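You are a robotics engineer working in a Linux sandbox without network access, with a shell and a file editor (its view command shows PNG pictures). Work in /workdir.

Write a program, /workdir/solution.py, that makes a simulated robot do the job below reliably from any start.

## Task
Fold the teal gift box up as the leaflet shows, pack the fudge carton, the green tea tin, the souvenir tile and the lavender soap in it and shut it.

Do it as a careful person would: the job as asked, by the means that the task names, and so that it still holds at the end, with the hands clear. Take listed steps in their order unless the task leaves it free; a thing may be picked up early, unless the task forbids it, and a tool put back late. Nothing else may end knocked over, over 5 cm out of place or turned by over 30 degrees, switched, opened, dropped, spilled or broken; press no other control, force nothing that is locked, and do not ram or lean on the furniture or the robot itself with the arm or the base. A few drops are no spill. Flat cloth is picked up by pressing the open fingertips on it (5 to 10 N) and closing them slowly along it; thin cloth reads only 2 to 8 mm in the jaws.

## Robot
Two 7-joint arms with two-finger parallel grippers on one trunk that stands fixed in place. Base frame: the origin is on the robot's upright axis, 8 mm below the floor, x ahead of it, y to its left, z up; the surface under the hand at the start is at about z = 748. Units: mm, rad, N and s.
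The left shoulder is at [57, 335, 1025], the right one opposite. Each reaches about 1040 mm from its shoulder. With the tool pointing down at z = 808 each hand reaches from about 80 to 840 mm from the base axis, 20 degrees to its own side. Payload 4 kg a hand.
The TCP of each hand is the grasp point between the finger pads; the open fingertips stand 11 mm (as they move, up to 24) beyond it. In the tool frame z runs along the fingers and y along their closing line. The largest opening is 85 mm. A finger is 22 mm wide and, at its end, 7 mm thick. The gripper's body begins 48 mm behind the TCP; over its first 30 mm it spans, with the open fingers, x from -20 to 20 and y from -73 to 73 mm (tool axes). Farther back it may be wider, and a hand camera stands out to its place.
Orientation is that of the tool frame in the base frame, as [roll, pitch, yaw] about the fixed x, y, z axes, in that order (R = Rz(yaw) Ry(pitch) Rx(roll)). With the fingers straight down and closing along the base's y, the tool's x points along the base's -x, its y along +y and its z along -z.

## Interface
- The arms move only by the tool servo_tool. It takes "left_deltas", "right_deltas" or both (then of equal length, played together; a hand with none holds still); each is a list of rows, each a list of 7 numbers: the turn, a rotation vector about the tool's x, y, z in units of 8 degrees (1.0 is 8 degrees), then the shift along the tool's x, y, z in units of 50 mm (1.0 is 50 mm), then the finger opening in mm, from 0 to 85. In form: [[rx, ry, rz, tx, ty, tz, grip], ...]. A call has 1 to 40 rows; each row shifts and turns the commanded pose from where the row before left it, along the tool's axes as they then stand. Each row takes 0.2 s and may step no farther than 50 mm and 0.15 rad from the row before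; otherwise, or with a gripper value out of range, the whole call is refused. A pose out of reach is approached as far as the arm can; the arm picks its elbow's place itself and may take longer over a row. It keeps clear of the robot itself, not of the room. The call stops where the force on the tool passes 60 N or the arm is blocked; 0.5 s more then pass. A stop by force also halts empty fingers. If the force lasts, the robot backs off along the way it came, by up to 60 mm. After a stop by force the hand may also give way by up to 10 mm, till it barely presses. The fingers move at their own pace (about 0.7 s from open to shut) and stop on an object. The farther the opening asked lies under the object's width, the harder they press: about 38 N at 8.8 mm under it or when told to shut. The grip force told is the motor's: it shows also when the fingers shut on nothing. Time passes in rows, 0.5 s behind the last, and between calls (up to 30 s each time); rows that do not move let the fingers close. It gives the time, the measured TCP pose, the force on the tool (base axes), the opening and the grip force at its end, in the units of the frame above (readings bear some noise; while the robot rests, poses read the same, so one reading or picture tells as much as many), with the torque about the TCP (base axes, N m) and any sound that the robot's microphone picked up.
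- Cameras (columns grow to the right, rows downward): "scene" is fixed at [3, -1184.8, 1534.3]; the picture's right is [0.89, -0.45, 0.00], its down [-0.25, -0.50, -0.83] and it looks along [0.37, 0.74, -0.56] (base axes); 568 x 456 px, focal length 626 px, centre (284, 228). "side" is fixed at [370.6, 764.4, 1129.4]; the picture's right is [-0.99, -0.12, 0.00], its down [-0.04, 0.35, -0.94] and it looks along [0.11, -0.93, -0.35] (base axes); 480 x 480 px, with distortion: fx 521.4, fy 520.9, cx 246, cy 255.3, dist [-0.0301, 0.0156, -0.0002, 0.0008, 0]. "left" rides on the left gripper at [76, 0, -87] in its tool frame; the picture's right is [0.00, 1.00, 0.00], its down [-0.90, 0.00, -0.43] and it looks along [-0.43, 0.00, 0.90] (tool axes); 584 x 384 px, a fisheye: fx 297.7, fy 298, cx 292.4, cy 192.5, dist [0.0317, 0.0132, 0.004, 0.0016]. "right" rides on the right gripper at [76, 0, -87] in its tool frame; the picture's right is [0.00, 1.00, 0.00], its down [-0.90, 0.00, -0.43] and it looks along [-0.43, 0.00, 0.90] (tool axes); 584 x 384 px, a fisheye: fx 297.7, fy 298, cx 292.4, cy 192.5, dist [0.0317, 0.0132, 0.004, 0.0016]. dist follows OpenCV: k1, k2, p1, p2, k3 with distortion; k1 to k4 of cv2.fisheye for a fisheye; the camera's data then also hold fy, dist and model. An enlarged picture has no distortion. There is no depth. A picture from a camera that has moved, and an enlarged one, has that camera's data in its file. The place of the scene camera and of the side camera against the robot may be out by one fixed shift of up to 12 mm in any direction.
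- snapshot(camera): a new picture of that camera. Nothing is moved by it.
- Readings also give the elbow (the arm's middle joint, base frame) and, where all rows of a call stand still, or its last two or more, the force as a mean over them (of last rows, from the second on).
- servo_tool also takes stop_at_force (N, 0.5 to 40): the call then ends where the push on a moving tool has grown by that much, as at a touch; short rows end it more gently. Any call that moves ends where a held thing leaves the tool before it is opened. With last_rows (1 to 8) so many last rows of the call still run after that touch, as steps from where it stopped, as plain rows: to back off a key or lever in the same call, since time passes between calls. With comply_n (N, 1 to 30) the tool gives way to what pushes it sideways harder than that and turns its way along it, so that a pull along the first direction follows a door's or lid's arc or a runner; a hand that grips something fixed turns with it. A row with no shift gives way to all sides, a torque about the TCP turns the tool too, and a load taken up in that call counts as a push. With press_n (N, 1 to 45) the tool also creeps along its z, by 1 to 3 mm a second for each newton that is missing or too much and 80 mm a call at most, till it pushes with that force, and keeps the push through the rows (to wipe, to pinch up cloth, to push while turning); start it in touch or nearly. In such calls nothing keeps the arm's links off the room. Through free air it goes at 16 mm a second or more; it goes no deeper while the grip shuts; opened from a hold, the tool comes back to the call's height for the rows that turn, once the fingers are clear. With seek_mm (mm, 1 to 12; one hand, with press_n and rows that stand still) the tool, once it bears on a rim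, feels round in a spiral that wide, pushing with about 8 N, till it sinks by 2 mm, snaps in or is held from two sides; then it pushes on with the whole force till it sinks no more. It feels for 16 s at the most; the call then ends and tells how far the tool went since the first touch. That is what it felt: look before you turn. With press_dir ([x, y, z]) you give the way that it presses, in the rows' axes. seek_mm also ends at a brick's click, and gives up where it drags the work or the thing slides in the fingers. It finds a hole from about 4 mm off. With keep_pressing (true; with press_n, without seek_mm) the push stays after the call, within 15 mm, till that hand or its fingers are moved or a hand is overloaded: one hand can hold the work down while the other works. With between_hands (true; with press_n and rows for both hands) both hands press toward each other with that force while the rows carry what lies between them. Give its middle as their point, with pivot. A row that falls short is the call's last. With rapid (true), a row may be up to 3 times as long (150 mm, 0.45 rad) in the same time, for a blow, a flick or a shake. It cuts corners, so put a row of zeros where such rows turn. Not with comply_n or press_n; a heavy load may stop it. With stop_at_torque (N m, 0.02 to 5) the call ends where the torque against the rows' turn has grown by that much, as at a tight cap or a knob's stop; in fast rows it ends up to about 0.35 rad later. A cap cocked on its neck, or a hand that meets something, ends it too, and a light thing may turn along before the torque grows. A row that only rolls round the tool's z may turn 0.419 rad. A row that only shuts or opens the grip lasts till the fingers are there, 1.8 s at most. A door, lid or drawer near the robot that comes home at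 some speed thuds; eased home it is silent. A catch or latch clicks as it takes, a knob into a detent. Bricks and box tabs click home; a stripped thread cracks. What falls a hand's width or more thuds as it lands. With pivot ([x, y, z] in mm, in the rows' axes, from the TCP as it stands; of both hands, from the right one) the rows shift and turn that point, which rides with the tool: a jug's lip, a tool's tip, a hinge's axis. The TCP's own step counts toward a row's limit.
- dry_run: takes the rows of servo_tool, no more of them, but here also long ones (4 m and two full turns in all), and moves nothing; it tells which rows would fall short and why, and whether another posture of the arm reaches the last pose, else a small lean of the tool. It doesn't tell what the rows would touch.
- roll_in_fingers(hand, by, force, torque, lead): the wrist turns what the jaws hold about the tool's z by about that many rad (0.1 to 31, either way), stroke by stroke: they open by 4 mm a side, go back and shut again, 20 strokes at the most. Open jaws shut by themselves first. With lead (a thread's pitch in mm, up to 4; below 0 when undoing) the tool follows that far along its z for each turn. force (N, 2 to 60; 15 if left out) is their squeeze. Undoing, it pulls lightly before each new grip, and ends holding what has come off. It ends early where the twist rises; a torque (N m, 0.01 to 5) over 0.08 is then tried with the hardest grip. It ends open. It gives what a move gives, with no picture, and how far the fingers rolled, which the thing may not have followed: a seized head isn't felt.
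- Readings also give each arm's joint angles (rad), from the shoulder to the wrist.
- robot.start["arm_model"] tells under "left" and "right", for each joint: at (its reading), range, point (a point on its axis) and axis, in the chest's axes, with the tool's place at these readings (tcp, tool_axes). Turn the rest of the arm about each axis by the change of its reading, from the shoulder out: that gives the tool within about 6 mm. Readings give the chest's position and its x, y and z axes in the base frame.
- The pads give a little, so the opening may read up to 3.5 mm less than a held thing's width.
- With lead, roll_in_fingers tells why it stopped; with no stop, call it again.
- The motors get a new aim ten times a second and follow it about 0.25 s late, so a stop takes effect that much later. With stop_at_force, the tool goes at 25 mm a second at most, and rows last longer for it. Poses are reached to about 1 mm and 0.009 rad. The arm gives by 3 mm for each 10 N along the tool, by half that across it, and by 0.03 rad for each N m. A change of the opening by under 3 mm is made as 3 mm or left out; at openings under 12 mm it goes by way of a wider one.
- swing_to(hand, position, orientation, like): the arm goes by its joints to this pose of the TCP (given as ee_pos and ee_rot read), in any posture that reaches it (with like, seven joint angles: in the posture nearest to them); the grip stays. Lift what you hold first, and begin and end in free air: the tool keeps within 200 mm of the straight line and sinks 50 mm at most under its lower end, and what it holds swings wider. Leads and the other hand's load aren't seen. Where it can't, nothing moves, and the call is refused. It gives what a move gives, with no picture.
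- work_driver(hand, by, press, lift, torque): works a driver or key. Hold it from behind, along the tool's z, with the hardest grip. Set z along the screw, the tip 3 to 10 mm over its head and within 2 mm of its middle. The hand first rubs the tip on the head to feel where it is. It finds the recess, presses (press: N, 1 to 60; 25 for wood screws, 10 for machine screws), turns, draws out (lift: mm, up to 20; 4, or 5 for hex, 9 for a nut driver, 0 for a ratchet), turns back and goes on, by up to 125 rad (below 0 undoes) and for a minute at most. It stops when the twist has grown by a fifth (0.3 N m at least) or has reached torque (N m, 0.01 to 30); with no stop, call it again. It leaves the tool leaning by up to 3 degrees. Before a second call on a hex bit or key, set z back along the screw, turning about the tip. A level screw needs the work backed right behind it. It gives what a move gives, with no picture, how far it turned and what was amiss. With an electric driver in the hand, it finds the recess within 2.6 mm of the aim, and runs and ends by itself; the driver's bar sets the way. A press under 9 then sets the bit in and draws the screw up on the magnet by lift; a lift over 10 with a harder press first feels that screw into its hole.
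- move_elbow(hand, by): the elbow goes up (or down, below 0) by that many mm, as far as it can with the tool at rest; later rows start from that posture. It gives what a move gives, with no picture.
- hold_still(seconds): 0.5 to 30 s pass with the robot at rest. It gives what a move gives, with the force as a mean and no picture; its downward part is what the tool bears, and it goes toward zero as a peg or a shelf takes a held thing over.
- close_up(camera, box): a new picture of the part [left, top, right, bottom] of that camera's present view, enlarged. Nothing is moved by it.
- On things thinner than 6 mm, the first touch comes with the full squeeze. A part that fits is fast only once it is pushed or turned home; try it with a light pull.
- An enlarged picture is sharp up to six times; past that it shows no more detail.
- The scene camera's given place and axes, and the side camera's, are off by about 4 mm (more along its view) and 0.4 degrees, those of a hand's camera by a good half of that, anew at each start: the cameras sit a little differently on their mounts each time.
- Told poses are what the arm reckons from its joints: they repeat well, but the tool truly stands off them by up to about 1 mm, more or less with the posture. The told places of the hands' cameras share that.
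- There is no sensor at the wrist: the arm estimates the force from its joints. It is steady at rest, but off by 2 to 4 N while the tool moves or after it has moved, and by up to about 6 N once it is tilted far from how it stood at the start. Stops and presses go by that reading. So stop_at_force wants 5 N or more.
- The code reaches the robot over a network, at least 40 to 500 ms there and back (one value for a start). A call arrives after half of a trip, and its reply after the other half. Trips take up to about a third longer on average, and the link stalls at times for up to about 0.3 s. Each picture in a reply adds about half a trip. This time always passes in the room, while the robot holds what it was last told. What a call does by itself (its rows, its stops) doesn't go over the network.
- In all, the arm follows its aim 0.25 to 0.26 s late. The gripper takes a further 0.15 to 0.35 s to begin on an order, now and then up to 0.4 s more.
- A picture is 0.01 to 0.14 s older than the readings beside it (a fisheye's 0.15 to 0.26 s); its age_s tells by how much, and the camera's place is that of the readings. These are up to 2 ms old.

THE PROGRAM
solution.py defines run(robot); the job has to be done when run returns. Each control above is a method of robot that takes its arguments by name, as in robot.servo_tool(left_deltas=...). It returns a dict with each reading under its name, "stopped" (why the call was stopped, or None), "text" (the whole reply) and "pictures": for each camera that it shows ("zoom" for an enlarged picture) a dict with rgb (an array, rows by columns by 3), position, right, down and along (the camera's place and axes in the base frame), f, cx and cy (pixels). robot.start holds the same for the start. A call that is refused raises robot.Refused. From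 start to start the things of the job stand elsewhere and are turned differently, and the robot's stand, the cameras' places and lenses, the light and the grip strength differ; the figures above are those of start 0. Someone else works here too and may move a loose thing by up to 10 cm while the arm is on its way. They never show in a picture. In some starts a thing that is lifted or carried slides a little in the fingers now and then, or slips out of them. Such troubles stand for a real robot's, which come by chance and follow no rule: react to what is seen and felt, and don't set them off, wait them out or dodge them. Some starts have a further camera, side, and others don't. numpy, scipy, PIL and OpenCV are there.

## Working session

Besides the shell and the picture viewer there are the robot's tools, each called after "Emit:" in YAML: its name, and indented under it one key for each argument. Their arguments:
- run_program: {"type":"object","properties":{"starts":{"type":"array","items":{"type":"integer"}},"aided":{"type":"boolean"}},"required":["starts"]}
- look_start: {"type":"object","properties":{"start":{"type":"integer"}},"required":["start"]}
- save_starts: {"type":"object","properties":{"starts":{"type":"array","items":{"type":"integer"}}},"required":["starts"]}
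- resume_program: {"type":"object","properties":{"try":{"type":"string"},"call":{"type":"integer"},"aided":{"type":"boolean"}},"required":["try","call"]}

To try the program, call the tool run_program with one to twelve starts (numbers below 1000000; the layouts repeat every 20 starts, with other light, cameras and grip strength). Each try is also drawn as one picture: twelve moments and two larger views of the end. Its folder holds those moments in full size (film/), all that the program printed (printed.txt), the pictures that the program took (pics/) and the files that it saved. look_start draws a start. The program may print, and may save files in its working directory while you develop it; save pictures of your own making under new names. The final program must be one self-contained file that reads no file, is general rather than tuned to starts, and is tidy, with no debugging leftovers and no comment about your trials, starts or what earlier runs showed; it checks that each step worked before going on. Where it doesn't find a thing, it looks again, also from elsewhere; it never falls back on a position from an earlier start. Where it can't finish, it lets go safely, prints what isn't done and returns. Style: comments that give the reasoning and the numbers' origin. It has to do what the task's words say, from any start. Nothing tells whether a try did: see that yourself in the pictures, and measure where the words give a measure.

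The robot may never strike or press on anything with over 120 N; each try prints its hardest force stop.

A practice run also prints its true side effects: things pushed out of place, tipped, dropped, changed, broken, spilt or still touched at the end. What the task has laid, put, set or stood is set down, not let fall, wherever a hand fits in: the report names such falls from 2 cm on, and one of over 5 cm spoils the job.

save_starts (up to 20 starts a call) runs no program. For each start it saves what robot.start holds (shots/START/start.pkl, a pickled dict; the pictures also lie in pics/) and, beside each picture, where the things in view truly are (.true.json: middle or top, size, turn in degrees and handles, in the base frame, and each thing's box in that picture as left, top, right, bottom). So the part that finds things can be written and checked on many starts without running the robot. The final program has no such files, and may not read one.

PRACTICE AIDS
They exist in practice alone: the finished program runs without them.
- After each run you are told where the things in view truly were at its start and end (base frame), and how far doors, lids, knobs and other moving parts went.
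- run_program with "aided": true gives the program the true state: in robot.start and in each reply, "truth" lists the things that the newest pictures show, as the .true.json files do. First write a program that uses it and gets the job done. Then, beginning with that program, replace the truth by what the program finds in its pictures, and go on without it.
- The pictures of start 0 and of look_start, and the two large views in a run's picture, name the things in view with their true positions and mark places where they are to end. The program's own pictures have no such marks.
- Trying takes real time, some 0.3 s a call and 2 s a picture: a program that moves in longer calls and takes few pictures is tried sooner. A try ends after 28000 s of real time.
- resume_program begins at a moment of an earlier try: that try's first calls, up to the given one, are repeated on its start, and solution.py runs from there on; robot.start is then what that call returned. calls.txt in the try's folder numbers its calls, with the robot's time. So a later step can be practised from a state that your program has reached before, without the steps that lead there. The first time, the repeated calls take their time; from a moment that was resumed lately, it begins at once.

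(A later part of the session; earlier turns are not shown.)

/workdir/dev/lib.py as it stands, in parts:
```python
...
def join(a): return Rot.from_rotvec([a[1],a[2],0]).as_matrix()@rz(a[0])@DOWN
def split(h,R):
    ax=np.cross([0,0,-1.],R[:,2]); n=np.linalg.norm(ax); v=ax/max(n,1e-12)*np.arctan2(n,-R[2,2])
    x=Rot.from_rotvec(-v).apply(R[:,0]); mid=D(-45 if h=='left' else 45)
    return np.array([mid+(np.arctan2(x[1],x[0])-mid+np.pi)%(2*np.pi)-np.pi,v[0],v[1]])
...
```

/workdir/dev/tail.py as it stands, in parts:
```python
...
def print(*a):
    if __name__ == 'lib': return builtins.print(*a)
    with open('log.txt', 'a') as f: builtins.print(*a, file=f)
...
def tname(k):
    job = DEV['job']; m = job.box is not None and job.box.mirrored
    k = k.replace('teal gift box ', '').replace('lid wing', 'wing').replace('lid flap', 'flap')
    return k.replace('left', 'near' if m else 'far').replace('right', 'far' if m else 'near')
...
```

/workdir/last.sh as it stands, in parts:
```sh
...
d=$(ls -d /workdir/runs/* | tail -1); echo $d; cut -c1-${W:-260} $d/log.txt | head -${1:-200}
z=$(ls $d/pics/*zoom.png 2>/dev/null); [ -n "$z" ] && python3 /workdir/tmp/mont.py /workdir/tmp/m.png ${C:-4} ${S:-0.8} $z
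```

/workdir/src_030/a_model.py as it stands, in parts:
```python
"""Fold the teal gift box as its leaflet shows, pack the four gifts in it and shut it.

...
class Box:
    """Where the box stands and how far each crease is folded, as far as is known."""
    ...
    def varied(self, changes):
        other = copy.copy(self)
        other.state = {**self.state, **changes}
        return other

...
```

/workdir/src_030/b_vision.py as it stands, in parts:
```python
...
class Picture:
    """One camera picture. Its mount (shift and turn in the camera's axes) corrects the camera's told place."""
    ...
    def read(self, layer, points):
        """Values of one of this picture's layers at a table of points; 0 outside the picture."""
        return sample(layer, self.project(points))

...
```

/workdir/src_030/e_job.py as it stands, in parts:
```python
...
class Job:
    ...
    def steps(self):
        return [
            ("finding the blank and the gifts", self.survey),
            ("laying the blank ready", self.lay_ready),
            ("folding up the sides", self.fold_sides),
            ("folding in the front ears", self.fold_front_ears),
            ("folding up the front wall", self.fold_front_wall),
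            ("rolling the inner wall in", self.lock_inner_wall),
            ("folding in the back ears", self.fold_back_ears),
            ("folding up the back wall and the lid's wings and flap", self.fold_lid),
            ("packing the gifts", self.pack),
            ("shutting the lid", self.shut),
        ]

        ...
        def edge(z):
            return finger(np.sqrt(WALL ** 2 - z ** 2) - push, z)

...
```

View /workdir/runs/030_start115/film/11_61s.png

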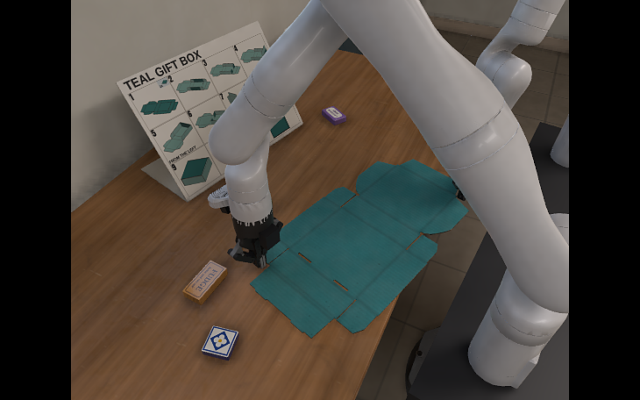

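```bash
cd /workdir && sed -n '/== STEP 2/,/== STEP 3/p' runs/030_start100/log.txt | cut -c1-190; sed -n '/== STEP 2/,/== STEP 3/p' runs/030_start108/log.txt | grep -E "pry_side:8(7|8)|FIT" | cut -c1-190
```

```text
== STEP 2 folding up the sides after call 46 t=92
#47 94s fold_sides:848 l -2,-120,156 g-1,0,0 F0,0,0 w85.1/0 | true(-1,-1,1 0.0°)
#48 98s hold_base:837 r 25,34,18 g0,-1,0 F-1,0,0 w40.1/0 | true(-1,-1,1 0.0°)
#49 100s hold_base:838 r 24,34,9 g-1,-1,16 F4,5,36 w41.6/7 | true(-1,-1,1 0.0°)
  FIT #50 fold_sides:850 n=151 x=470.8 y=50.3 h=-90.0 true(-0,-1,1 -0.0°) 
#51 103s pry_side:884 l -165,1,10 g0,1,0 F0,0,-1 w0.0/32 | true(0,-1,1 -0.0°)
#52 106s pry_side:885 l -156,-3,4 g-15,-3,7 F-23,0,-1 w0.0/32 r 22,33,9 g8,-3,16 F15,7,39 w43.1/13 | fs=3 true(1,-3,1 1.0°)
#53 110s pry_side:887 l -150,-4,26 g-12,-4,7 F-18,-2,3 w0.0/32 | fs=27 true(1,-3,1 1.0°)
#54 112s pry_side:890 l -128,0,36 g0,0,1 F1,-1,0 w0.0/32 | fs=8 true(0,-3,1 1.0°)
#55 114s pry_side:891 l -167,0,30 g-1,0,0 F0,-1,-2 w0.0/32 r 23,32,9 g-3,-3,17 F3,2,34 w41.6/6 | true(0,-3,1 1.0°)
#56 120s overfold_side:902 l -78,-1,36 g-4,-1,3 F-3,0,0 w0.0/32 r 23,32,9 g0,-3,16 F6,2,35 w41.6/7 | fs=127 true(0,-3,1 1.0°)
#57 122s overfold_side:903 l -69,-1,28 g-6,-1,12 F-3,-4,16 w0.0/32 | fbe=-17 ffe=-17 fs=144 true(0,-3,1 1.0°)
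#59 134s overfold_side:905 l -123,0,82 g0,0,2 F0,1,0 w0.0/32 r 23,32,9 g-2,-3,16 F3,2,34 w41.6/7 | fs=88 true(0,-3,1 1.0°)
#60 136s fold_sides:857 l 23,-120,156 g0,0,1 F1,-2,0 w84.7/0 | true(0,-4,1 1.0°)
  FIT #61 fold_sides:857 n=127 x=471.0 y=53.2 h=-89.0 fs=87.9 true(0,-1,1 -0.0°) 
#62 138s release_base:843 r 23,36,39 g-1,0,0 F-1,0,-1 w50.4/0 | true(0,0,1 -0.0°)
#63 145s fold_sides:848 l 2,-120,156 g0,0,1 F0,0,0 w84.7/0 | true(0,0,1 -0.0°)
#64 146s hold_base:837 r -25,35,17 g0,0,-1 F-1,0,0 w40.5/0 | true(0,0,1 -0.0°)
#65 149s hold_base:838 r -26,34,9 g-1,-1,16 F6,2,30 w42.4/7 | true(-1,0,1 -0.0°)
  FIT #66 fold_sides:850 n=139 x=471.4 y=52.9 h=-89.1 true(-1,-0,1 0.1°) 
#67 153s pry_side:884 l 165,1,11 g0,1,1 F0,-1,-1 w0.0/34 | true(-1,0,1 0.1°)
#68 156s pry_side:885 l 153,-1,0 g12,-1,3 F23,-4,10 w0.0/32 r -25,34,8 g-11,-1,16 F-7,1,25 w41.6/5 | true(-5,0,1 0.1°)
#69 159s pry_side:887 l 147,-2,19 g10,-2,0 F17,-2,0 w0.0/32 | ns=18 true(-8,0,1 -0.9°)
#70 162s pry_side:890 l 128,0,36 g0,0,1 F1,0,-2 w0.0/34 | ns=2 true(-8,0,1 -0.9°)
#71 164s pry_side:891 l 167,0,32 g1,0,2 F2,0,-2 w0.0/34 r -28,34,8 g-3,-1,16 F3,4,28 w41.6/7 | true(-7,0,1 -0.9°)
#72 170s overfold_side:902 l 75,0,35 g0,0,2 F0,-2,-1 w0.0/33 r -28,34,8 g-5,-1,16 F1,3,28 w41.6/6 | true(-8,0,1 -0.9°)
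#73 172s overfold_side:903 l 63,0,18 g0,0,2 F0,-2,0 w0.0/34 | true(-8,0,1 -0.9°)
#75 183s overfold_side:905 l 123,0,82 g0,0,2 F0,-3,-1 w0.0/33 r -28,34,8 g-3,-1,16 F3,4,28 w42.0/6 | true(-8,-1,1 -0.9°)
#76 186s fold_sides:857 l -23,-120,158 g0,0,2 F0,-1,0 w85.1/0 | true(-8,-1,1 -0.9°)
  FIT #77 fold_sides:857 n=122 x=478.5 y=53.5 h=-90.0 ns=39.8 true(-0,-1,1 -0.0°) 
#78 189s pry_side:884 l 166,0,10 g1,0,0 F-1,0,0 w0.0/25 | true(0,-1,1 -0.0°)
#79 192s pry_side:885 l 154,0,0 g16,0,3 F30,0,14 w0.0/32 r -20,35,8 g-15,0,16 F-12,0,23 w42.0/7 | true(-3,0,1 -1.0°)
#80 196s pry_side:887 l 147,-2,18 g12,-2,-1 F20,-2,0 w0.0/32 | ns=20 true(-7,0,1 -2.0°)
#81 198s pry_side:890 l 134,-2,37 g9,-2,2 F17,-5,8 w0.0/31 | ns=45 true(-7,0,1 -2.0°)
#82 200s pry_side:891 l 168,0,31 g1,0,1 F3,-1,0 w0.0/24 r -23,35,8 g-4,0,16 F2,5,29 w42.0/7 | ns=19 true(-8,0,1 -2.0°)
#83 205s overfold_side:902 l 76,1,36 g1,0,3 F3,-1,4 w0.0/32 r -23,34,8 g-7,0,16 F-1,4,28 w42.0/6 | ns=120 true(-8,0,1 -2.0°)
#84 207s overfold_side:903 l 65,1,25 g2,1,9 F7,-1,18 w0.0/32 | nbe=-16 nfe=-16 ns=143 true(-8,0,1 -2.0°)
#86 219s overfold_side:905 l 123,0,82 g1,0,2 F-1,-1,0 w0.0/25 r -23,34,8 g-5,-1,16 F2,4,28 w42.0/7 | nbe=-12 nfe=-12 ns=87 true(-8,0,1 -2.0°)
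#87 221s fold_sides:857 l -22,-120,157 g1,-1,1 F0,-2,0 w85.1/0 | true(-8,0,1 -2.0°)
  FIT #88 fold_sides:857 n=113 x=485.5 y=53.2 h=-91.4 ns=85.4 true(-1,0,1 -0.6°) 
#89 224s release_base:843 r -18,35,38 g-1,1,0 F0,-1,-1 w50.0/0 | true(-1,0,1 -0.6°)
== STEP 3 folding in the front ears after call 89 t=224
  FIT #50 fold_sides:850 n=150 x=491.0 y=70.0 h=-90.3 true(-0,-0,-0 0.3°) 
#51 104s pry_side:884 l -165,0,10 g1,0,0 F-1,0,0 w0.0/33 | true(0,0,0 0.3°)
#52 107s pry_side:885 l -156,-3,3 g-14,-3,6 F-23,-1,0 w0.0/31 r 22,32,9 g8,-3,16 F17,6,38 w43.6/12 | fs=3 true(1,-1,0 0.3°)
#53 111s pry_side:887 l -137,0,21 g1,0,2 F0,0,1 w0.0/33 | fs=6 true(0,-2,0 0.3°)
  FIT #56 fold_sides:857 n=166 x=491.1 y=72.5 h=-89.4 fs=5.7 true(0,1,-0 0.4°) 
#57 120s pry_side:884 l -166,0,9 g0,0,-1 F0,0,0 w0.0/32 | true(0,1,0 0.4°)
#58 123s pry_side:885 l -155,-2,6 g-17,-3,8 F-25,2,3 w0.0/31 r 22,33,9 g9,-4,16 F17,3,34 w43.2/10 | fs=11 true(1,0,0 0.4°)
#59 126s pry_side:887 l -147,-3,26 g-12,-3,7 F-17,-1,5 w0.0/31 | fs=35 true(1,0,0 0.4°)
  FIT #67 fold_sides:857 n=119 x=490.8 y=73.5 h=-88.6 fs=87.0 true(1,0,-0 -0.4°) 
  FIT #72 fold_sides:850 n=134 x=490.4 y=72.4 h=-88.7 true(-1,0,-0 -0.3°) 
#73 169s pry_side:884 l 165,-1,11 g-1,-1,1 F-1,1,0 w0.0/32 | true(-1,0,0 -0.3°)
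#74 172s pry_side:885 l 154,-1,0 g13,-1,3 F23,-1,13 w0.0/32 r -24,34,9 g-10,0,16 F-4,3,25 w42.4/7 | true(-4,0,0 -0.3°)
#75 175s pry_side:887 l 135,0,20 g-2,0,1 F0,1,1 w0.0/33 | true(-8,0,0 -1.3°)
  FIT #78 fold_sides:857 n=148 x=498.2 y=73.5 h=-89.8 ns=0.7 true(0,0,-0 -0.2°) 
#79 183s pry_side:884 l 166,-1,10 g0,-1,0 F0,0,1 w0.0/33 | true(0,0,0 -0.2°)
#80 186s pry_side:885 l 153,0,0 g15,0,3 F27,-1,16 w0.0/31 r -19,34,8 g-14,0,16 F-9,1,22 w42.4/6 | true(-4,1,0 -0.2°)
#81 190s pry_side:887 l 146,-2,16 g11,-2,-3 F18,-3,0 w0.0/31 | ns=17 true(-9,1,0 -1.2°)
  FIT #89 fold_sides:857 n=90 x=508.5 y=72.9 h=-91.4 ns=100.0 true(0,1,-0 -0.6°) 
```

```bash
cd /workdir && for s in 100 101 102 103 106 108 109 113 116 118 119; do echo "--- $s"; sed -n '/== STEP 1/,/== STEP 9/p' runs/030_start$s/log.txt | grep -E "SEE" | awk '{print $2,$(NF>0?0:0)}' | sed -E 's/^([a-z]+) +SEE [a-z ]+ (r[0-9]+) ([0-9.-]+) .*true/\1 \2 \3/' | sed -E 's/\[ */[/; s/ +/ /g' | awk '{printf "%s %s %s%s,%s; ", substr($1,1,2),$2,$3,$4,$5}'; echo; done
```

```text
--- 100
fu r130 0.86[2.3,-2.4; fu r30 0.81[2.6,-3.8; so r130 0.97[2.3,0.9; so r30 0.95[4.,0.5; fu r130 0.87[0.4,-0.1; fu r30 0.86[0.7,-0.6; fu r25 0.75[1.7,-1.2; gr r130 0.89[0.6,0.6; gr r30 0.92[0.8,0.4; gr r25 0.80[1.3,-0.9; so r130 0.98[1.2,0.3; so r30 0.98[1.4,0.3; so r25 0.95[1.4,-0.1; la r130 0.95[1.6,1.5; la r30 0.95[1.6,1.7; la r25 0.92[-0.7,-0.1; fu r70 0.85[0.5,-0.7; gr r70 0.90[0.8,0.3; so r70 0.98[-0.3,0.1; la r70 0.96[0.3,-0.1; 
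--- 101
fu r130 0.84[-0.6,-0.8; fu r30 0.24[-23.3,44.; fu r130 0.85[-0.3,-0.1; fu r30 0.75[-0.2,-0.1; fu r130 0.85[-0.3,-1.2; fu r30 0.69[-0.7,-1.6; fu r25 0.63[-1.7,1.3; gr r130 0.90[0.6,-1.3; gr r30 0.87[0.3,-0.9; gr r25 0.77[-0.7,-0.1; so r130 0.97[-0.3,-1.4; so r30 0.98[-0.1,-1.3; so r25 0.95[-0.8,-0.5; la r130 0.94[-0.4,0.5; la r30 0.94[0.1,0.; la r25 0.92[-0.8,-1.1; fu r70 0.84[-0.6,0.4; gr r70 0.89[-0.1,-1.3; so r70 0.97[-0.1,-1.; la r70 0.95[-0.8,-0.6; 
--- 102
so r130 0.98[-1.7,-0.1; so r30 0.97[-1.7,-0.4; fu r130 0.87[-0.6,1.3; fu r30 0.25[1.2,-50.7; fu r130 0.88[-0.2,0.9; fu r30 0.82[-0.5,1.3; fu r25 0.74[-0.2,-1.1; gr r130 0.92[-0.5,0.2; gr r30 0.92[0.4,0.1; gr r25 0.85[-0.1,-0.1; so r130 0.98[-0.2,0.1; so r30 0.98[0.5,-0.1; so r25 0.95[-0.4,-0.2; la r130 0.95[-0.,-0.3; la r30 0.95[0.1,-0.2; la r25 0.92[-0.2,0.1; fu r70 0.88[-0.9,-0.4; gr r70 0.90[-1.,0.1; so r70 0.97[-1.,0.4; la r70 0.95[-0.8,0.; 
--- 103
fu r130 0.86[-0.2,0.1; fu r30 0.76[-0.2,-0.; fu r25 0.73[0.2,0.6; gr r130 0.92[0.2,0.2; gr r30 0.90[0.6,-0.1; gr r25 0.84[0.5,-0.1; so r130 0.98[-0.7,0.4; so r30 0.98[0.1,0.6; so r25 0.95[0.,0.1; la r130 0.96[-0.5,0.1; la r30 0.95[-0.3,-0.2; la r25 0.91[-1.1,0.; fu r70 0.86[-0.4,-0.4; gr r70 0.90[0.1,-0.3; so r70 0.98[-0.3,-0.2; la r70 0.94[-0.1,-0.1; 
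--- 106
la r130 0.95[-0.4,0.3; la r30 0.95[-0.8,0.4; fu r130 0.87[0.6,1.3; fu r30 0.81[0.8,1.4; fu r25 0.76[1.,-1.1; gr r130 0.91[0.,0.6; gr r30 0.91[0.8,0.5; gr r25 0.82[0.6,-0.4; so r130 0.98[0.5,0.3; so r30 0.94[1.2,0.3; so r25 0.96[1.2,-0.7; la r130 0.94[0.2,0.; la r30 0.95[-0.4,0.1; la r25 0.91[-0.6,-0.6; fu r70 0.86[0.2,-0.3; gr r70 0.90[0.2,0.1; so r70 0.97[-0.1,0.7; la r70 0.95[-0.1,1.; 
--- 108
fu r130 0.87[0.8,-0.5; fu r30 0.83[1.4,-0.6; gr r130 0.93[1.1,-0.3; gr r30 0.92[1.5,-0.5; fu r130 0.87[1.,-1.1; fu r30 0.86[1.4,-1.2; fu r25 0.75[0.9,-1.2; gr r130 0.92[-0.1,-0.4; gr r30 0.92[0.6,-0.3; gr r25 0.84[0.4,-0.; so r130 0.97[-0.2,-0.1; so r30 0.97[0.,0.5; so r130 0.98[-0.4,0.1; so r30 0.98[-0.2,0.8; so r25 0.96[0.4,-0.5; la r130 0.95[0.1,-0.3; la r30 0.95[0.7,-0.2; la r25 0.88[-0.8,-1.8; fu r70 0.87[0.1,-1.5; gr r70 0.89[-0.6,-1.; so r70 0.98[-0.4,-0.5; la r70 0.96[-0.9,-0.7; 
--- 109
so r130 0.97[-0.4,0.1; so r30 0.98[-0.7,-0.2; fu r130 0.86[1.1,-0.5; fu r30 0.88[1.2,-0.6; fu r25 0.72[0.4,-0.3; gr r130 0.90[0.1,-0.1; gr r30 0.89[0.4,-0.1; gr r25 0.81[0.5,-0.9; so r130 0.98[0.8,0.4; so r30 0.98[0.8,0.2; so r25 0.96[-0.2,0.4; la r130 0.96[-0.6,0.7; la r30 0.87[-0.5,0.7; la r25 0.82[0.2,-4.5; fu r70 0.86[0.2,-0.8; gr r70 0.89[0.1,-0.7; so r70 0.97[0.8,-0.1; la r70 0.95[0.4,-0.5; 
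--- 113
la r130 0.96[1.3,-0.4; la r30 0.87[1.5,-0.5; fu r130 0.86[0.3,0.2; fu r30 0.78[0.1,-0.1; fu r25 0.71[0.5,-0.; gr r130 0.91[1.6,-0.; gr r30 0.92[1.4,0.1; gr r25 0.73[0.8,1.8; so r130 0.97[1.1,-0.; so r30 0.97[1.,-0.6; so r25 0.97[0.6,-1.2; la r130 0.96[1.8,-0.6; la r30 0.89[1.8,-0.7; la r25 0.91[0.4,0.5; fu r70 0.85[1.4,-0.; gr r70 0.89[1.5,-0.8; so r70 0.98[1.,-1.; la r70 0.96[1.1,0.; 
--- 116
gr r130 0.92[0.1,-0.; gr r30 0.90[0.6,-0.6; so r130 0.98[0.3,-0.1; so r30 0.98[0.6,0.1; fu r130 0.88[0.6,0.5; fu r30 0.87[0.6,0.2; fu r25 0.72[-0.2,-0.; gr r130 0.92[0.4,-0.3; gr r30 0.91[0.7,-0.4; gr r25 0.84[0.8,-0.1; so r130 0.98[0.,0.1; so r30 0.94[0.4,0.3; so r25 0.95[0.1,0.2; la r130 0.94[-0.3,-0.3; la r30 0.000.0,; la r130 0.93[0.2,-0.; la r30 0.82[0.6,0.2; la r25 0.90[-0.5,-0.6; fu r70 0.84[-0.1,-0.5; gr r70 0.90[-0.4,-0.5; so r70 0.98[0.4,-0.9; la r70 0.93[0.4,-0.7; 
--- 118
la r130 0.95[-1.4,-0.2; la r30 0.94[-1.,0.5; fu r130 0.86[0.8,0.5; fu r30 0.80[1.,0.7; fu r25 0.62[1.,1.5; gr r130 0.91[-0.7,0.2; gr r30 0.89[-1.4,0.1; gr r25 0.84[0.2,-1.1; so r130 0.97[0.7,-0.1; so r30 0.97[0.7,-0.1; so r25 0.96[0.3,-0.9; la r130 0.96[-1.8,-0.2; la r30 0.95[-1.3,0.2; la r25 0.92[-0.4,-1.3; fu r70 0.87[-0.7,-1.2; gr r70 0.90[-0.9,-0.5; so r70 0.98[-0.2,-0.3; la r70 0.96[-0.4,-0.8; 
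--- 119
fu r130 0.86[-0.3,-0.1; fu r30 0.83[-0.6,0.1; fu r25 0.44[-0.3,3.; gr r130 0.87[0.1,0.9; gr r30 0.89[0.,0.6; gr r130 0.89[0.2,0.2; gr r30 0.87[-0.5,0.2; gr r25 0.79[0.2,0.9; so r130 0.96[-0.5,0.7; so r30 0.97[-0.9,0.9; so r25 0.95[0.2,0.4; la r130 0.96[0.4,0.9; la r30 0.97[0.1,0.9; la r25 0.91[-0.3,1.1; fu r70 0.86[0.3,1.3; gr r70 0.87[0.5,1.2; so r70 0.97[0.9,1.4; la r70 0.95[0.8,1.; 
```

```bash
cd /workdir && sed -n '/== STEP 8/,$p' runs/030_start102/log.txt | cut -c1-170 | grep -v "set_down:118[356]" | head -120
```

```text
== STEP 8 packing the gifts after call 170 t=420
#171 422s stand_by:1192 r 49,452,300 g0,0,0 F1,0,-1 w85.2/0 | bw=38 true(-1,-1,0 -0.1°)
#172 424s pack:1216 l 48,-60,216 g0,0,0 F0,-1,1 w85.2/0 | true(-1,-1,0 -0.1°)
  FIT #173 pack:1216 n=74 x=478.5 y=73.5 h=-90.1 bw=35.7 l=3.8 f=30.0 true(-1,1,0 0.1°) 
#174 428s take:1154 l -32,-390,140 g1,-1,1 F0,1,2 w85.2/0 | l=0 true(-1,1,0 0.1°)
  SEE fudge carton r130 0.87 [510.6 463.7 744.8] true [-0.6  1.3  0.2]
#176 429s take:1159 l -31,-390,47 g0,0,0 F-1,1,1 w85.2/0 | true(-1,1,0 0.1°)
  SEE fudge carton r30 0.25 [534.8 430.7 744.8] true [  1.2 -50.7   0.2]
#178 431s take:1154 l -32,-390,137 g-1,0,0 F-1,1,1 w85.2/0 | true(-1,1,0 0.1°)
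  SEE fudge carton r130 0.88 [536.2 379.1 744.8] true [-0.2  0.9  0.2]
#180 434s take:1159 l -57,-306,47 g0,0,0 F0,1,0 w85.2/0 | true(-1,1,0 0.1°)
  SEE fudge carton r30 0.82 [536.5 378.7 744.8] true [-0.5  1.3  0.2]
#182 435s take:1164 l -58,-305,40 g0,0,0 F0,1,0 w58.4/0 | true(-1,1,0 0.1°)
#183 436s take:1165 l -57,-305,10 g0,0,0 F-1,0,1 w58.4/0 | true(-1,1,0 0.1°)
#184 438s take:1166 l -58,-305,7 g0,0,1 F-1,0,2 w41.2/8 | true(-1,1,0 0.1°)
#185 439s stow:1260 l -57,-305,39 g0,0,0 F-1,1,0 w41.2/8 | true(-1,1,0 0.1°)
#186 446s stow:1262 l 37,-23,85 g0,0,0 F0,-1,0 w41.2/8 | true(-1,1,0 0.1°)
  SEE fudge carton r25 0.74 [441.2  96.1 822.7] true [-0.2 -1.1 -0.7]
#189 450s set_down:1184 l 37,-23,10 g0,0,2 F0,-2,6 w41.2/8 | true(-1,1,0 0.1°)
#192 454s stow:1272 l 36,-22,139 g0,1,0 F0,0,0 w48.8/0 | true(-1,1,0 0.1°)
#193 458s take:1154 l -264,-370,141 g0,0,1 F-1,1,1 w85.2/0 | true(-1,1,0 0.1°)
  SEE green tea tin r130 0.92 [740.5 443.8 744.8] true [-0.5  0.2  0.2]
#195 460s take:1159 l -261,-371,47 g0,0,0 F-2,1,0 w85.2/0 | true(-1,1,0 0.1°)
  SEE green tea tin r30 0.92 [739.6 443.9 744.8] true [0.4 0.1 0.2]
#197 461s take:1164 l -260,-370,41 g0,0,0 F-2,0,0 w68.4/0 | true(-1,1,0 0.1°)
#198 463s take:1165 l -261,-371,11 g0,0,0 F0,0,1 w68.4/0 | true(-1,1,0 0.1°)
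#199 464s take:1166 l -261,-371,7 g0,0,0 F0,0,1 w51.2/18 | true(-1,1,0 0.1°)
#200 465s stow:1260 l -261,-371,39 g0,0,0 F-1,1,0 w51.2/18 | true(-1,1,0 0.1°)
#201 469s stow:1262 l -33,-33,84 g-1,0,-1 F-1,1,-1 w51.2/18 | true(-1,1,0 0.1°)
  SEE green tea tin r25 0.85 [511.1 106.1 822. ] true [-0.1 -0.1  0. ]
#204 473s set_down:1184 l -33,-32,10 g0,1,1 F-1,1,5 w51.2/19 | true(-1,1,0 0.1°)
#207 477s stow:1272 l -32,-33,140 g0,0,-1 F-1,0,0 w59.2/0 | true(-2,1,0 0.1°)
#208 480s take:1154 l 79,-311,139 g0,0,-1 F0,1,0 w85.2/0 | true(-2,1,0 0.1°)
  SEE souvenir tile r130 0.98 [399.2 384.9 744.8] true [-0.2  0.1  0.2]
#210 482s take:1159 l 80,-311,47 g1,0,-1 F0,1,0 w85.2/0 | true(-2,1,0 0.1°)
  SEE souvenir tile r30 0.98 [398.5 385.1 744.8] true [ 0.5 -0.1  0.2]
#212 484s take:1164 l 80,-311,40 g0,0,-1 F0,1,0 w66.4/0 | true(-2,1,0 0.1°)
#213 485s take:1165 l 81,-312,11 g1,0,0 F0,1,1 w66.0/0 | true(-2,1,0 0.1°)
#214 487s take:1166 l 81,-312,8 g0,0,1 F-1,1,0 w50.0/19 | true(-2,1,0 0.1°)
#215 488s stow:1260 l 80,-312,40 g0,0,1 F0,0,-1 w50.0/20 | true(-2,1,0 0.1°)
#216 493s stow:1262 l 33,49,85 g0,0,0 F1,-1,0 w50.0/19 | true(-2,1,0 0.1°)
  SEE souvenir tile r25 0.95 [445.4  24.2 822.8] true [-0.4 -0.2 -0.8]
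#219 497s set_down:1184 l 32,48,10 g-1,0,1 F0,-1,6 w50.0/20 | true(-2,1,0 0.1°)
#222 502s stow:1272 l 32,47,141 g-1,0,0 F1,0,1 w57.2/0 | true(-1,1,0 0.1°)
#223 505s stand_by:1192 l 49,-306,301 g1,0,0 F0,1,1 w85.2/0 | true(-1,1,0 0.1°)
#224 508s take:1154 r -195,302,140 g0,-1,0 F-1,-1,-1 w85.2/0 | true(-1,1,0 0.1°)
  SEE lavender soap r130 0.95 [ 674.  -228.7  744.8] true [-0.  -0.3  0.2]
#226 510s take:1159 r -195,302,47 g0,0,0 F0,0,0 w85.2/0 | true(-1,1,0 0.1°)
  SEE lavender soap r30 0.95 [ 673.9 -228.8  744.8] true [ 0.1 -0.2  0.2]
#228 511s take:1164 r -196,302,40 g0,0,0 F0,1,-1 w60.4/0 | true(-1,1,0 0.1°)
#229 513s take:1165 r -196,302,10 g0,0,-1 F0,-1,1 w60.4/0 | true(-1,1,0 0.1°)
#230 514s take:1166 r -196,302,7 g0,0,0 F0,-1,1 w44.0/19 | true(-1,1,0 0.1°)
#231 516s stow:1260 r -196,302,40 g0,0,1 F0,0,-1 w44.0/19 | true(-1,1,0 0.1°)
#232 519s stow:1262 r -35,34,85 g1,0,0 F0,-1,0 w44.0/18 | true(-1,1,0 0.1°)
  SEE lavender soap r25 0.92 [514.2  39.9 822.5] true [-0.2  0.1  0.5]
#235 523s set_down:1184 r -36,34,10 g-1,-1,1 F0,-1,1 w44.0/19 | true(-1,1,0 0.1°)
#238 527s stow:1272 r -36,35,280 g0,1,0 F1,-1,0 w51.2/0 | true(-1,1,0 0.1°)
#239 531s stand_by:1192 r 46,453,301 g-2,-1,1 F0,1,1 w85.2/0 | true(-1,1,0 0.1°)
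#240 534s pack:1228 l 48,-59,216 g0,1,0 F0,-3,2 w85.2/0 | true(-1,1,0 0.1°)
  FIT #241 pack:1228 n=66 x=480.3 y=74.1 h=-90.6 bw=34.9 l=2.8 f=30.0 true(1,1,0 0.6°) 
  SEE fudge carton r70 0.88 [442.9  96.4 747.8] true [-0.9 -0.4  0.2]
  SEE green tea tin r70 0.90 [512.  104.9 747.8] true [-1.   0.1  0.2]
  SEE souvenir tile r70 0.97 [446.   24.6 747.8] true [-1.   0.4  0.2]
  SEE lavender soap r70 0.95 [514.8  39.  747.8] true [-0.8  0.   0.2]
== STEP 9 shutting the lid after call 241 t=534
#242 538s shut:1290 l 0,-115,173 g0,-1,1 F0,1,2 w85.2/0 | true(1,1,0 0.6°)
  FIT #243 shut:1290 n=81 x=479.3 y=73.3 h=-90.3 true(0,0,0 0.3°) 
#244 541s shut:1292 l 0,-99,38 g0,-1,0 F1,1,2 w60.4/0 r -1,339,117 g-1,0,1 F1,3,4 w85.2/0 | true(0,0,0 0.3°)
#245 542s shut:1294 r -1,279,67 g-1,0,1 F0,-1,3 w85.2/0 | true(0,0,0 0.3°)
#246 545s shut:1295 r -1,109,67 g-1,0,0 F-1,2,3 w85.2/0 | bw=90 fbe=90 l=4 nbe=90 true(0,-1,0 0.3°)
#247 548s shut:1296 r 0,57,60 g0,0,1 F0,1,4 w86.0/0 | l=61 true(-1,-2,0 0.3°)
#248 550s shut:1297 l 0,-105,122 g0,-1,1 F0,2,0 w60.4/0 | true(-1,-8,0 0.3°)
#249 553s shut:1298 l 0,-73,89 g0,-2,1 F0,-1,2 w60.4/1 | bw=85 l=70 f=111 true(0,-3,0 0.3°)
#250 555s shut:1299 l 0,-83,61 g0,-1,3 F1,1,7 w60.8/1 r 0,52,54 g0,1,2 F0,2,5 w85.2/1 | bw=88 l=77 f=105 true(0,-2,0 0.3°)
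#251 556s shut:1300 r -1,49,52 g-1,0,4 F0,4,7 w86.4/3 | bw=87 l=83 f=102 true(0,-2,0 0.3°)
   NOTE stopped in row 3 (right hand): the held thing left the tool; the commanded pose is now the measured one
#253 560s shut:1301 l 1,-66,107 g1,0,-1 F1,1,1 w60.4/0 r 0,49,48 g0,0,0 F0,0,2 w85.2/0 | l=87 f=91 true(0,-2,0 0.3°)
#254 563s shut:1302 l 0,-65,55 g1,0,-1 F-1,-1,1 w60.4/0 | l=94 f=86 true(0,-2,0 0.3°)
#255 565s shut:1303 r 0,161,168 g0,0,0 F-1,-2,0 w85.2/0 | true(0,-2,0 0.3°)
#257 573s shut:1305 l 1,-66,88 g1,0,0 F1,1,0 w60.4/0 | true(0,-2,0 0.3°)
#258 575s stand_by:1192 r 47,453,300 g0,0,0 F1,0,1 w85.2/0 | true(0,-2,0 0.3°)
#259 577s shut:1308 l 0,-113,172 g0,1,0 F0,1,1 w85.2/0 | true(0,-2,0 0.3°)
  FIT #260 shut:1308 n=75 x=480.4 y=73.6 h=-90.5 l=88.8 true(1,-1,0 0.5°) 
#261 580s stand_by:1192 l 53,-306,299 g0,0,-1 F1,2,1 w85.2/0 | true(1,-1,0 0.5°)
DONE t=580 call 261
```

```bash
cd /workdir && grep -B6 -A8 "SEE lavender soap r25" runs/030_start109/log.txt | cut -c1-170; grep -B4 -A6 "SEE fudge carton r25" runs/030_start119/log.txt | cut -c1-170; echo; for s in 100 101 102 103 106 108 109 113 116 118 119; do grep -h "r25" runs/030_start$s/log.txt | sed -E 's/.*true//' | tr -s ' ' | tr '\n' ' '; echo; done
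```

```text
  SEE lavender soap r30 0.87 [ 576.5 -307.7  742. ] true [-0.5  0.7  0. ]
#223 578s take:1164 r -40,431,40 g0,0,0 F-2,1,0 w60.0/0 | true(0,0,0 0.2°)
#224 579s take:1165 r -40,431,10 g0,0,0 F-1,0,2 w60.0/0 | true(0,0,0 0.2°)
#225 581s take:1166 r -41,431,8 g0,0,1 F-1,0,2 w44.1/17 | true(0,0,0 0.2°)
#226 583s stow:1260 r -40,431,39 g0,0,0 F0,1,0 w44.1/17 | true(0,0,0 0.2°)
#227 591s stow:1262 r -36,34,85 g0,1,0 F1,1,-1 w44.1/18 | true(0,0,0 0.2°)
  SEE lavender soap r25 0.82 [545.8  91.5 820.1] true [ 0.2 -4.5 -5.1]
#229 593s set_down:1183 r -36,38,36 g0,0,0 F0,2,0 w44.1/18 | true(0,0,0 0.2°)
   NOTE stopped in row 7 (right hand): the force on the tool changed by as much as was asked; the commanded pose now lies on the row's line, as far along as t
#230 596s set_down:1184 l 60,-265,299 g0,0,0 F1,1,-2 w85.1/0 r -36,38,15 g0,0,0 F0,0,1 w44.1/18 | true(0,0,0 0.2°)
#231 597s set_down:1185 r -36,38,16 g0,0,0 F0,0,1 w51.3/0 | true(0,0,0 0.2°)
#232 599s set_down:1186 r -35,38,102 g0,0,0 F-1,1,1 w51.3/0 | true(0,0,0 0.2°)
#233 602s stow:1272 r -35,37,279 g0,-1,-1 F0,2,1 w51.3/0 | true(0,0,0 0.2°)
#234 605s stand_by:1192 r 110,494,301 g0,1,1 F0,1,1 w85.1/0 | true(0,0,0 0.2°)
#235 608s pack:1228 l 49,-59,215 g1,1,0 F1,0,-1 w85.1/0 | true(0,0,0 0.2°)
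#169 411s take:1165 l 11,450,10 g0,0,0 F-2,0,-2 w58.2/0 | true(-1,1,0 -0.3°)
#170 412s take:1166 l 11,450,7 g0,0,1 F-2,0,-2 w40.6/9 | true(-1,1,0 -0.3°)
#171 413s stow:1260 l 11,449,40 g0,0,1 F-2,0,-2 w40.6/9 | true(-1,1,0 -0.3°)
#172 421s stow:1262 l 37,-22,84 g0,1,-1 F-2,0,-2 w40.6/10 | true(-1,1,0 -0.3°)
  SEE fudge carton r25 0.44 [ 455.3 -108.   818.3] true [-0.3  3.  -2.3]
#174 422s set_down:1183 l 38,-24,35 g1,-1,0 F-3,0,-1 w40.6/10 | true(-1,1,0 -0.3°)
   NOTE stopped in row 7 (left hand): the force on the tool changed by as much as was asked; the commanded pose now lies on the row's line, as far along as th
#175 424s set_down:1184 l 37,-23,13 g0,0,0 F-1,-1,0 w40.6/10 r 64,-296,300 g0,0,0 F-1,0,2 w85.1/0 | true(-2,1,0 -0.3°)
#176 426s set_down:1185 l 37,-23,14 g0,0,0 F-1,-1,1 w49.6/0 | true(-2,1,0 -0.3°)
#177 427s set_down:1186 l 37,-23,102 g0,0,1 F-2,0,-1 w49.6/0 | true(-2,1,0 -0.3°)
#178 429s stow:1272 l 37,-24,280 g0,-1,0 F-3,-1,-1 w49.6/0 | true(-2,1,0 -0.3°)

 [ 1.7 -1.2 0.4]  [ 1.3 -0.9 0.3]  [ 1.4 -0.1 -0.9]  [-0.7 -0.1 -1.1] 
 [-1.7 1.3 -1.3]  [-0.7 -0.1 -1.5]  [-0.8 -0.5 -0.7]  [-0.8 -1.1 -0.4] 
 [-0.2 -1.1 -0.7]  [-0.1 -0.1 0. ]  [-0.4 -0.2 -0.8]  [-0.2 0.1 0.5] 
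 [0.2 0.6 0.5]  [ 0.5 -0.1 0.2]  [0. 0.1 0. ]  [-1.1 0. -0.2] 
 [ 1. -1.1 -0.3]  [ 0.6 -0.4 0.6]  [ 1.2 -0.7 0. ]  [-0.6 -0.6 0. ] 
 [ 0.9 -1.2 -0.2]  [ 0.4 -0. -0.5]  [ 0.4 -0.5 -0.5]  [-0.8 -1.8 -3. ] 
 [ 0.4 -0.3 -0.8]  [ 0.5 -0.9 0. ]  [-0.2 0.4 -0.5]  [ 0.2 -4.5 -5.1] 
 [ 0.5 -0. -0.3]  [ 0.8 1.8 -3.1]  [ 0.6 -1.2 0.9]  [ 0.4 0.5 -0. ] 
 [-0.2 -0. -0.5]  [ 0.8 -0.1 0.3]  [ 0.1 0.2 -1.3]  [-0.5 -0.6 -0.4] 
 [ 1. 1.5 -3.9]  [ 0.2 -1.1 -0.4]  [ 0.3 -0.9 -0.1]  [-0.4 -1.3 -0.3] 
 [-0.3 3. -2.3]  [ 0.2 0.9 -0.6]  [0.2 0.4 0.7]  [-0.3 1.1 0.4] 
```

```bash
cd /workdir && cat dev/mock2.py; cat dev/ed.py; ls shots | tr '\n' ' '; ls tmp | head -80 | tr '\n' ' '
```

```text
# kinematic dry run of solution.py (dev build): python3 dev/mock2.py START...
import sys,json; sys.path[:0]=['/workdir/dev','/workdir/tmp']
from mock import *
class Mock2(Mock):
    pend=0
    def swing_to(s,hand,position,orientation,like):
        s.c[hand]=(np.array(position),Rot.from_euler('xyz',orientation).as_matrix()); s.q[hand],e=s.K[hand].ik(like,*s.c[hand],it=40); return s.reply()
    def flush(s,where,box):
        M={}
        for _,_,m in s.log[s.pend:]:
            for k,v in m.items():
                if k not in M or v<M[k]: M[k]=v
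        s.pend=len(s.log); lim=dict(hands=15,arms=15,table=11,joint=6,short=-2,leaf=15,box=3); bad={k:v for k,v in M.items() if v[0]<lim[k]}
        if bad: print('   !!',where,' '.join(f'{k}={v[0]}({v[1]})' for k,v in bad.items()))
    def check(s,M,moving):
        Mock.check(s,M,moving); job=ns['DEV']['job']
        if job.table is None: return
        for h in moving:
            p,N=handpts(int(s.w[h])); P=p@s.c[h][1].T+s.c[h][0]; z=P[:,2]-s.z; Q=P-np.outer(z,[.68,0,0]); c=job.table.cells(Q); d=np.where(z<275,job.table.headroom[c[:,0],c[:,1]],99); k=d.argmin()
            if d[k]<M.get('leaf',(99,))[0]: M['leaf']=(round(float(d[k])),h+':'+N[k])
            if any(f.name=='pack' for f in ns['traceback'].extract_stack()):
                if getattr(s,'bt',None) is None: s.bt=cKDTree(np.vstack([ns['EDGES'][n][0]@R.T+t for n,(R,t) in job.box.placings().items()]))
                d,_=s.bt.query(P,distance_upper_bound=15); k=d.argmin()
                if d[k]-1.5<M.get('box',(99,))[0]: M['box']=(round(d[k]-1.5,1),h+':'+N[k])
for n in map(int,sys.argv[1:]):
    ns={'__name__':'lib'}; exec(open('/workdir/solution.py').read(),ns); m=Mock2(n,quiet=True); T=truth(n); Job=ns['Job']; print('#########',n)
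    for h in H: m.K[h].ik=(lambda f:lambda q,P,R,it=12,gain=0:f(q,P,R,it))(m.K[h].ik)
    ns['print']=lambda *a: None if str(a[0]).startswith(('==','  ')) else print(*a)
    def spot(self,g,p): g.place=np.array([*T[g.name]['centre'][:2],m.z]); g.turn=T[g.name]['yaw']; return True
    Job.spot=spot; Job.sight=lambda *a:0
    def locate(self,pictures,panels,*a,**k):
        for k in panels:
            if 'side' in k: self.box.state[k]=89
        return pictures[0]
    Job.locate=locate
    fb=ns['find_blank']; ns['find_blank']=lambda p,z:(ns['DEV']['job'].box or fb(p,m.z)); ns['fit_box']=lambda b,*a,**k:(b,999)
    ns['Gift'].search=lambda s,p,mid,r:(1,np.array(mid),0)
    def give(self,h):
        f=sys._getframe(1).f_code.co_name
        if f in('slide','<genexpr>'): return np.array([0,0,7.])
        if f=='hold_base': return np.array([0,0,15.])
        if f=='pry_side': return ns['DEV']['job'].box.axes[:,0]*sys._getframe(1).f_locals['sx']*9
        return np.zeros(3)
    ns['Arms'].give=give
    tp=ns['Arms'].tips; ns['Arms'].tips=lambda s,h:tp(s,h)+(7*ns['UP'] if 'slide' in (sys._getframe(1).f_code.co_name,sys._getframe(2).f_code.co_name) else 0)
    rp=m.reply
    def reply():
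        r=rp(); names=[f.name for f in ns['traceback'].extract_stack()]; r['text']='click click'
        for h in H:
            r[h+'_finger_force']=20
            if r[h+'_width'] in (38,48,46,40) and 'take' in names: r[h+'_width']+=3.5
            if r[h+'_width']==0: r[h+'_width']=7.5 if {'hold_front_wall','fold_front_wall','lock_inner_wall','fold_lid'}&set(names) else 0
        return r
    m.reply=reply
    wp=ns['Table'].work_place
    def work(s,b,g):
        p=wp(s,b,g); print('work place',[round(p.state[k]) for k in('x','y','heading')],'park',[x.name for x in g if ns['in_the_way'](x.corners(),b,p)]); return p
    ns['Table'].work_place=work
    ns['run'](m)
import glob
def sub(old,new,count=1):
    hits=[f for f in sorted(glob.glob('/workdir/src/*.py')) if old in open(f).read()]
    assert len(hits)==1,(len(hits),old[:80])
    s=open(hits[0]).read(); assert count==0 or s.count(old)==count,(s.count(old),old[:80]); open(hits[0],'w').write(s.replace(old,new))
def method(name,new,indent='    '):
    """replace a whole def"""
    import re
    for f in sorted(glob.glob('/workdir/src/*.py')):
        s=open(f).read(); m=re.search(r'^'+indent+r'def '+name+r'\(.*?(?=^ {0,%d}\S|\Z)'%len(indent),s,re.S|re.M)
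        if m: open(f,'w').write(s[:m.start()]+(new.strip('\n')+('\n\n' if indent else '\n\n\n') if new else '')+s[m.end():]); return
    raise KeyError(name)
0 1 10 11 12 13 14 15 16 17 18 19 2 3 4 5 6 7 8 9 a.txt avg_carton.npy avg_soap.npy avg_tile.npy avg_tin.npy b.txt crops.py diag.py geo.py lay.py m.png m2.png mk0.txt mk1.txt mk16.txt mk19.txt mk2.txt mk3.txt mk9.txt mont.py ov.py pk.py r.png rect.py scenes0.png scenes1.png truth.py tv1.py tv2.py tv3.py 
```

```bash
cd /workdir
cat > tmp/load.py <<'E'
import glob,pickle,sys,numpy as np,cv2
ns={'__name__':'lib'}; exec(''.join(open(f).read() for f in sorted(glob.glob('/workdir/src/*.py'))),ns); globals().update({k:v for k,v in ns.items() if k[0]!='_'})
np.set_printoptions(suppress=True,precision=1,linewidth=200)
def load(f):
    d=pickle.load(open(f,'rb')); p=Picture(d['data'],d['mount']); s=d['state']
    box=s and Box(0,0,0,s['heading']).varied(s); m=box is not None and box.mirrored
    A={k.replace('teal gift box ','').replace('lid wing','wing').replace('lid flap','flap').replace('left','near' if m else 'far').replace('right','far' if m else 'near'):v['now'] for k,v in d['T'].items() if 'now' in v}
    return d,p,box,A
def pics(pat,where):
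    for f in sorted(glob.glob(f'/workdir/runs/{pat}/p*.pkl')):
        d=pickle.load(open(f,'rb'))
        if d['where'].split(':')[0] in where: yield (f,*load(f))
E
cat > tmp/t1.py <<'E'
from load import *
ims=[]
for f,d,p,box,A in pics('030_start102',['fold_front_ears','fold_front_wall','lock_inner_wall','fold_back_ears','fold_lid','pack','shut']):
    print(f[-8:],d['where'],{k:round(v) for k,v in A.items() if abs(v)>3} if 'shut' in d['where'] else '')
    im=np.ascontiguousarray(d['data']['rgb'][...,::-1]); cv2.putText(im,d['where'],(5,20),0,.7,(255,255,255),2); ims.append(cv2.resize(im,None,fx=.8,fy=.8))
while len(ims)%3: ims.append(ims[0]*0)
cv2.imwrite('/workdir/tmp/m.png',np.vstack([np.hstack(ims[i:i+3]) for i in range(0,len(ims),3)]))
E
cd tmp && python3 t1.py
```

```text
p070.pkl fold_front_ears:934 
p079.pkl fold_front_ears:934 
p088.pkl fold_front_wall:949 
p100.pkl lock_inner_wall:980 
p116.pkl lock_inner_wall:1001 
p125.pkl fold_back_ears:1024 
p135.pkl fold_back_ears:1027 
p153.pkl fold_lid:1043 
p173.pkl pack:1216 
p241.pkl pack:1228 
p243.pkl shut:1290 {'near front ear': 90, 'near wing': 95, 'inner wall': 96, 'wall top': 84, 'flap': 60, 'front wall': 90, 'near side': 89, 'near back ear': 86, 'back wall': 38, 'far wing': 97, 'far front ear': 90, 'far side': 89, 'far back ear': 85}
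p260.pkl shut:1308 {'near front ear': 90, 'near wing': 95, 'inner wall': 96, 'wall top': 84, 'flap': 86, 'front wall': 90, 'lid': 94, 'near side': 90, 'near back ear': 90, 'back wall': 88, 'far wing': 97, 'far front ear': 90, 'far side': 89, 'far back ear': 90}
```

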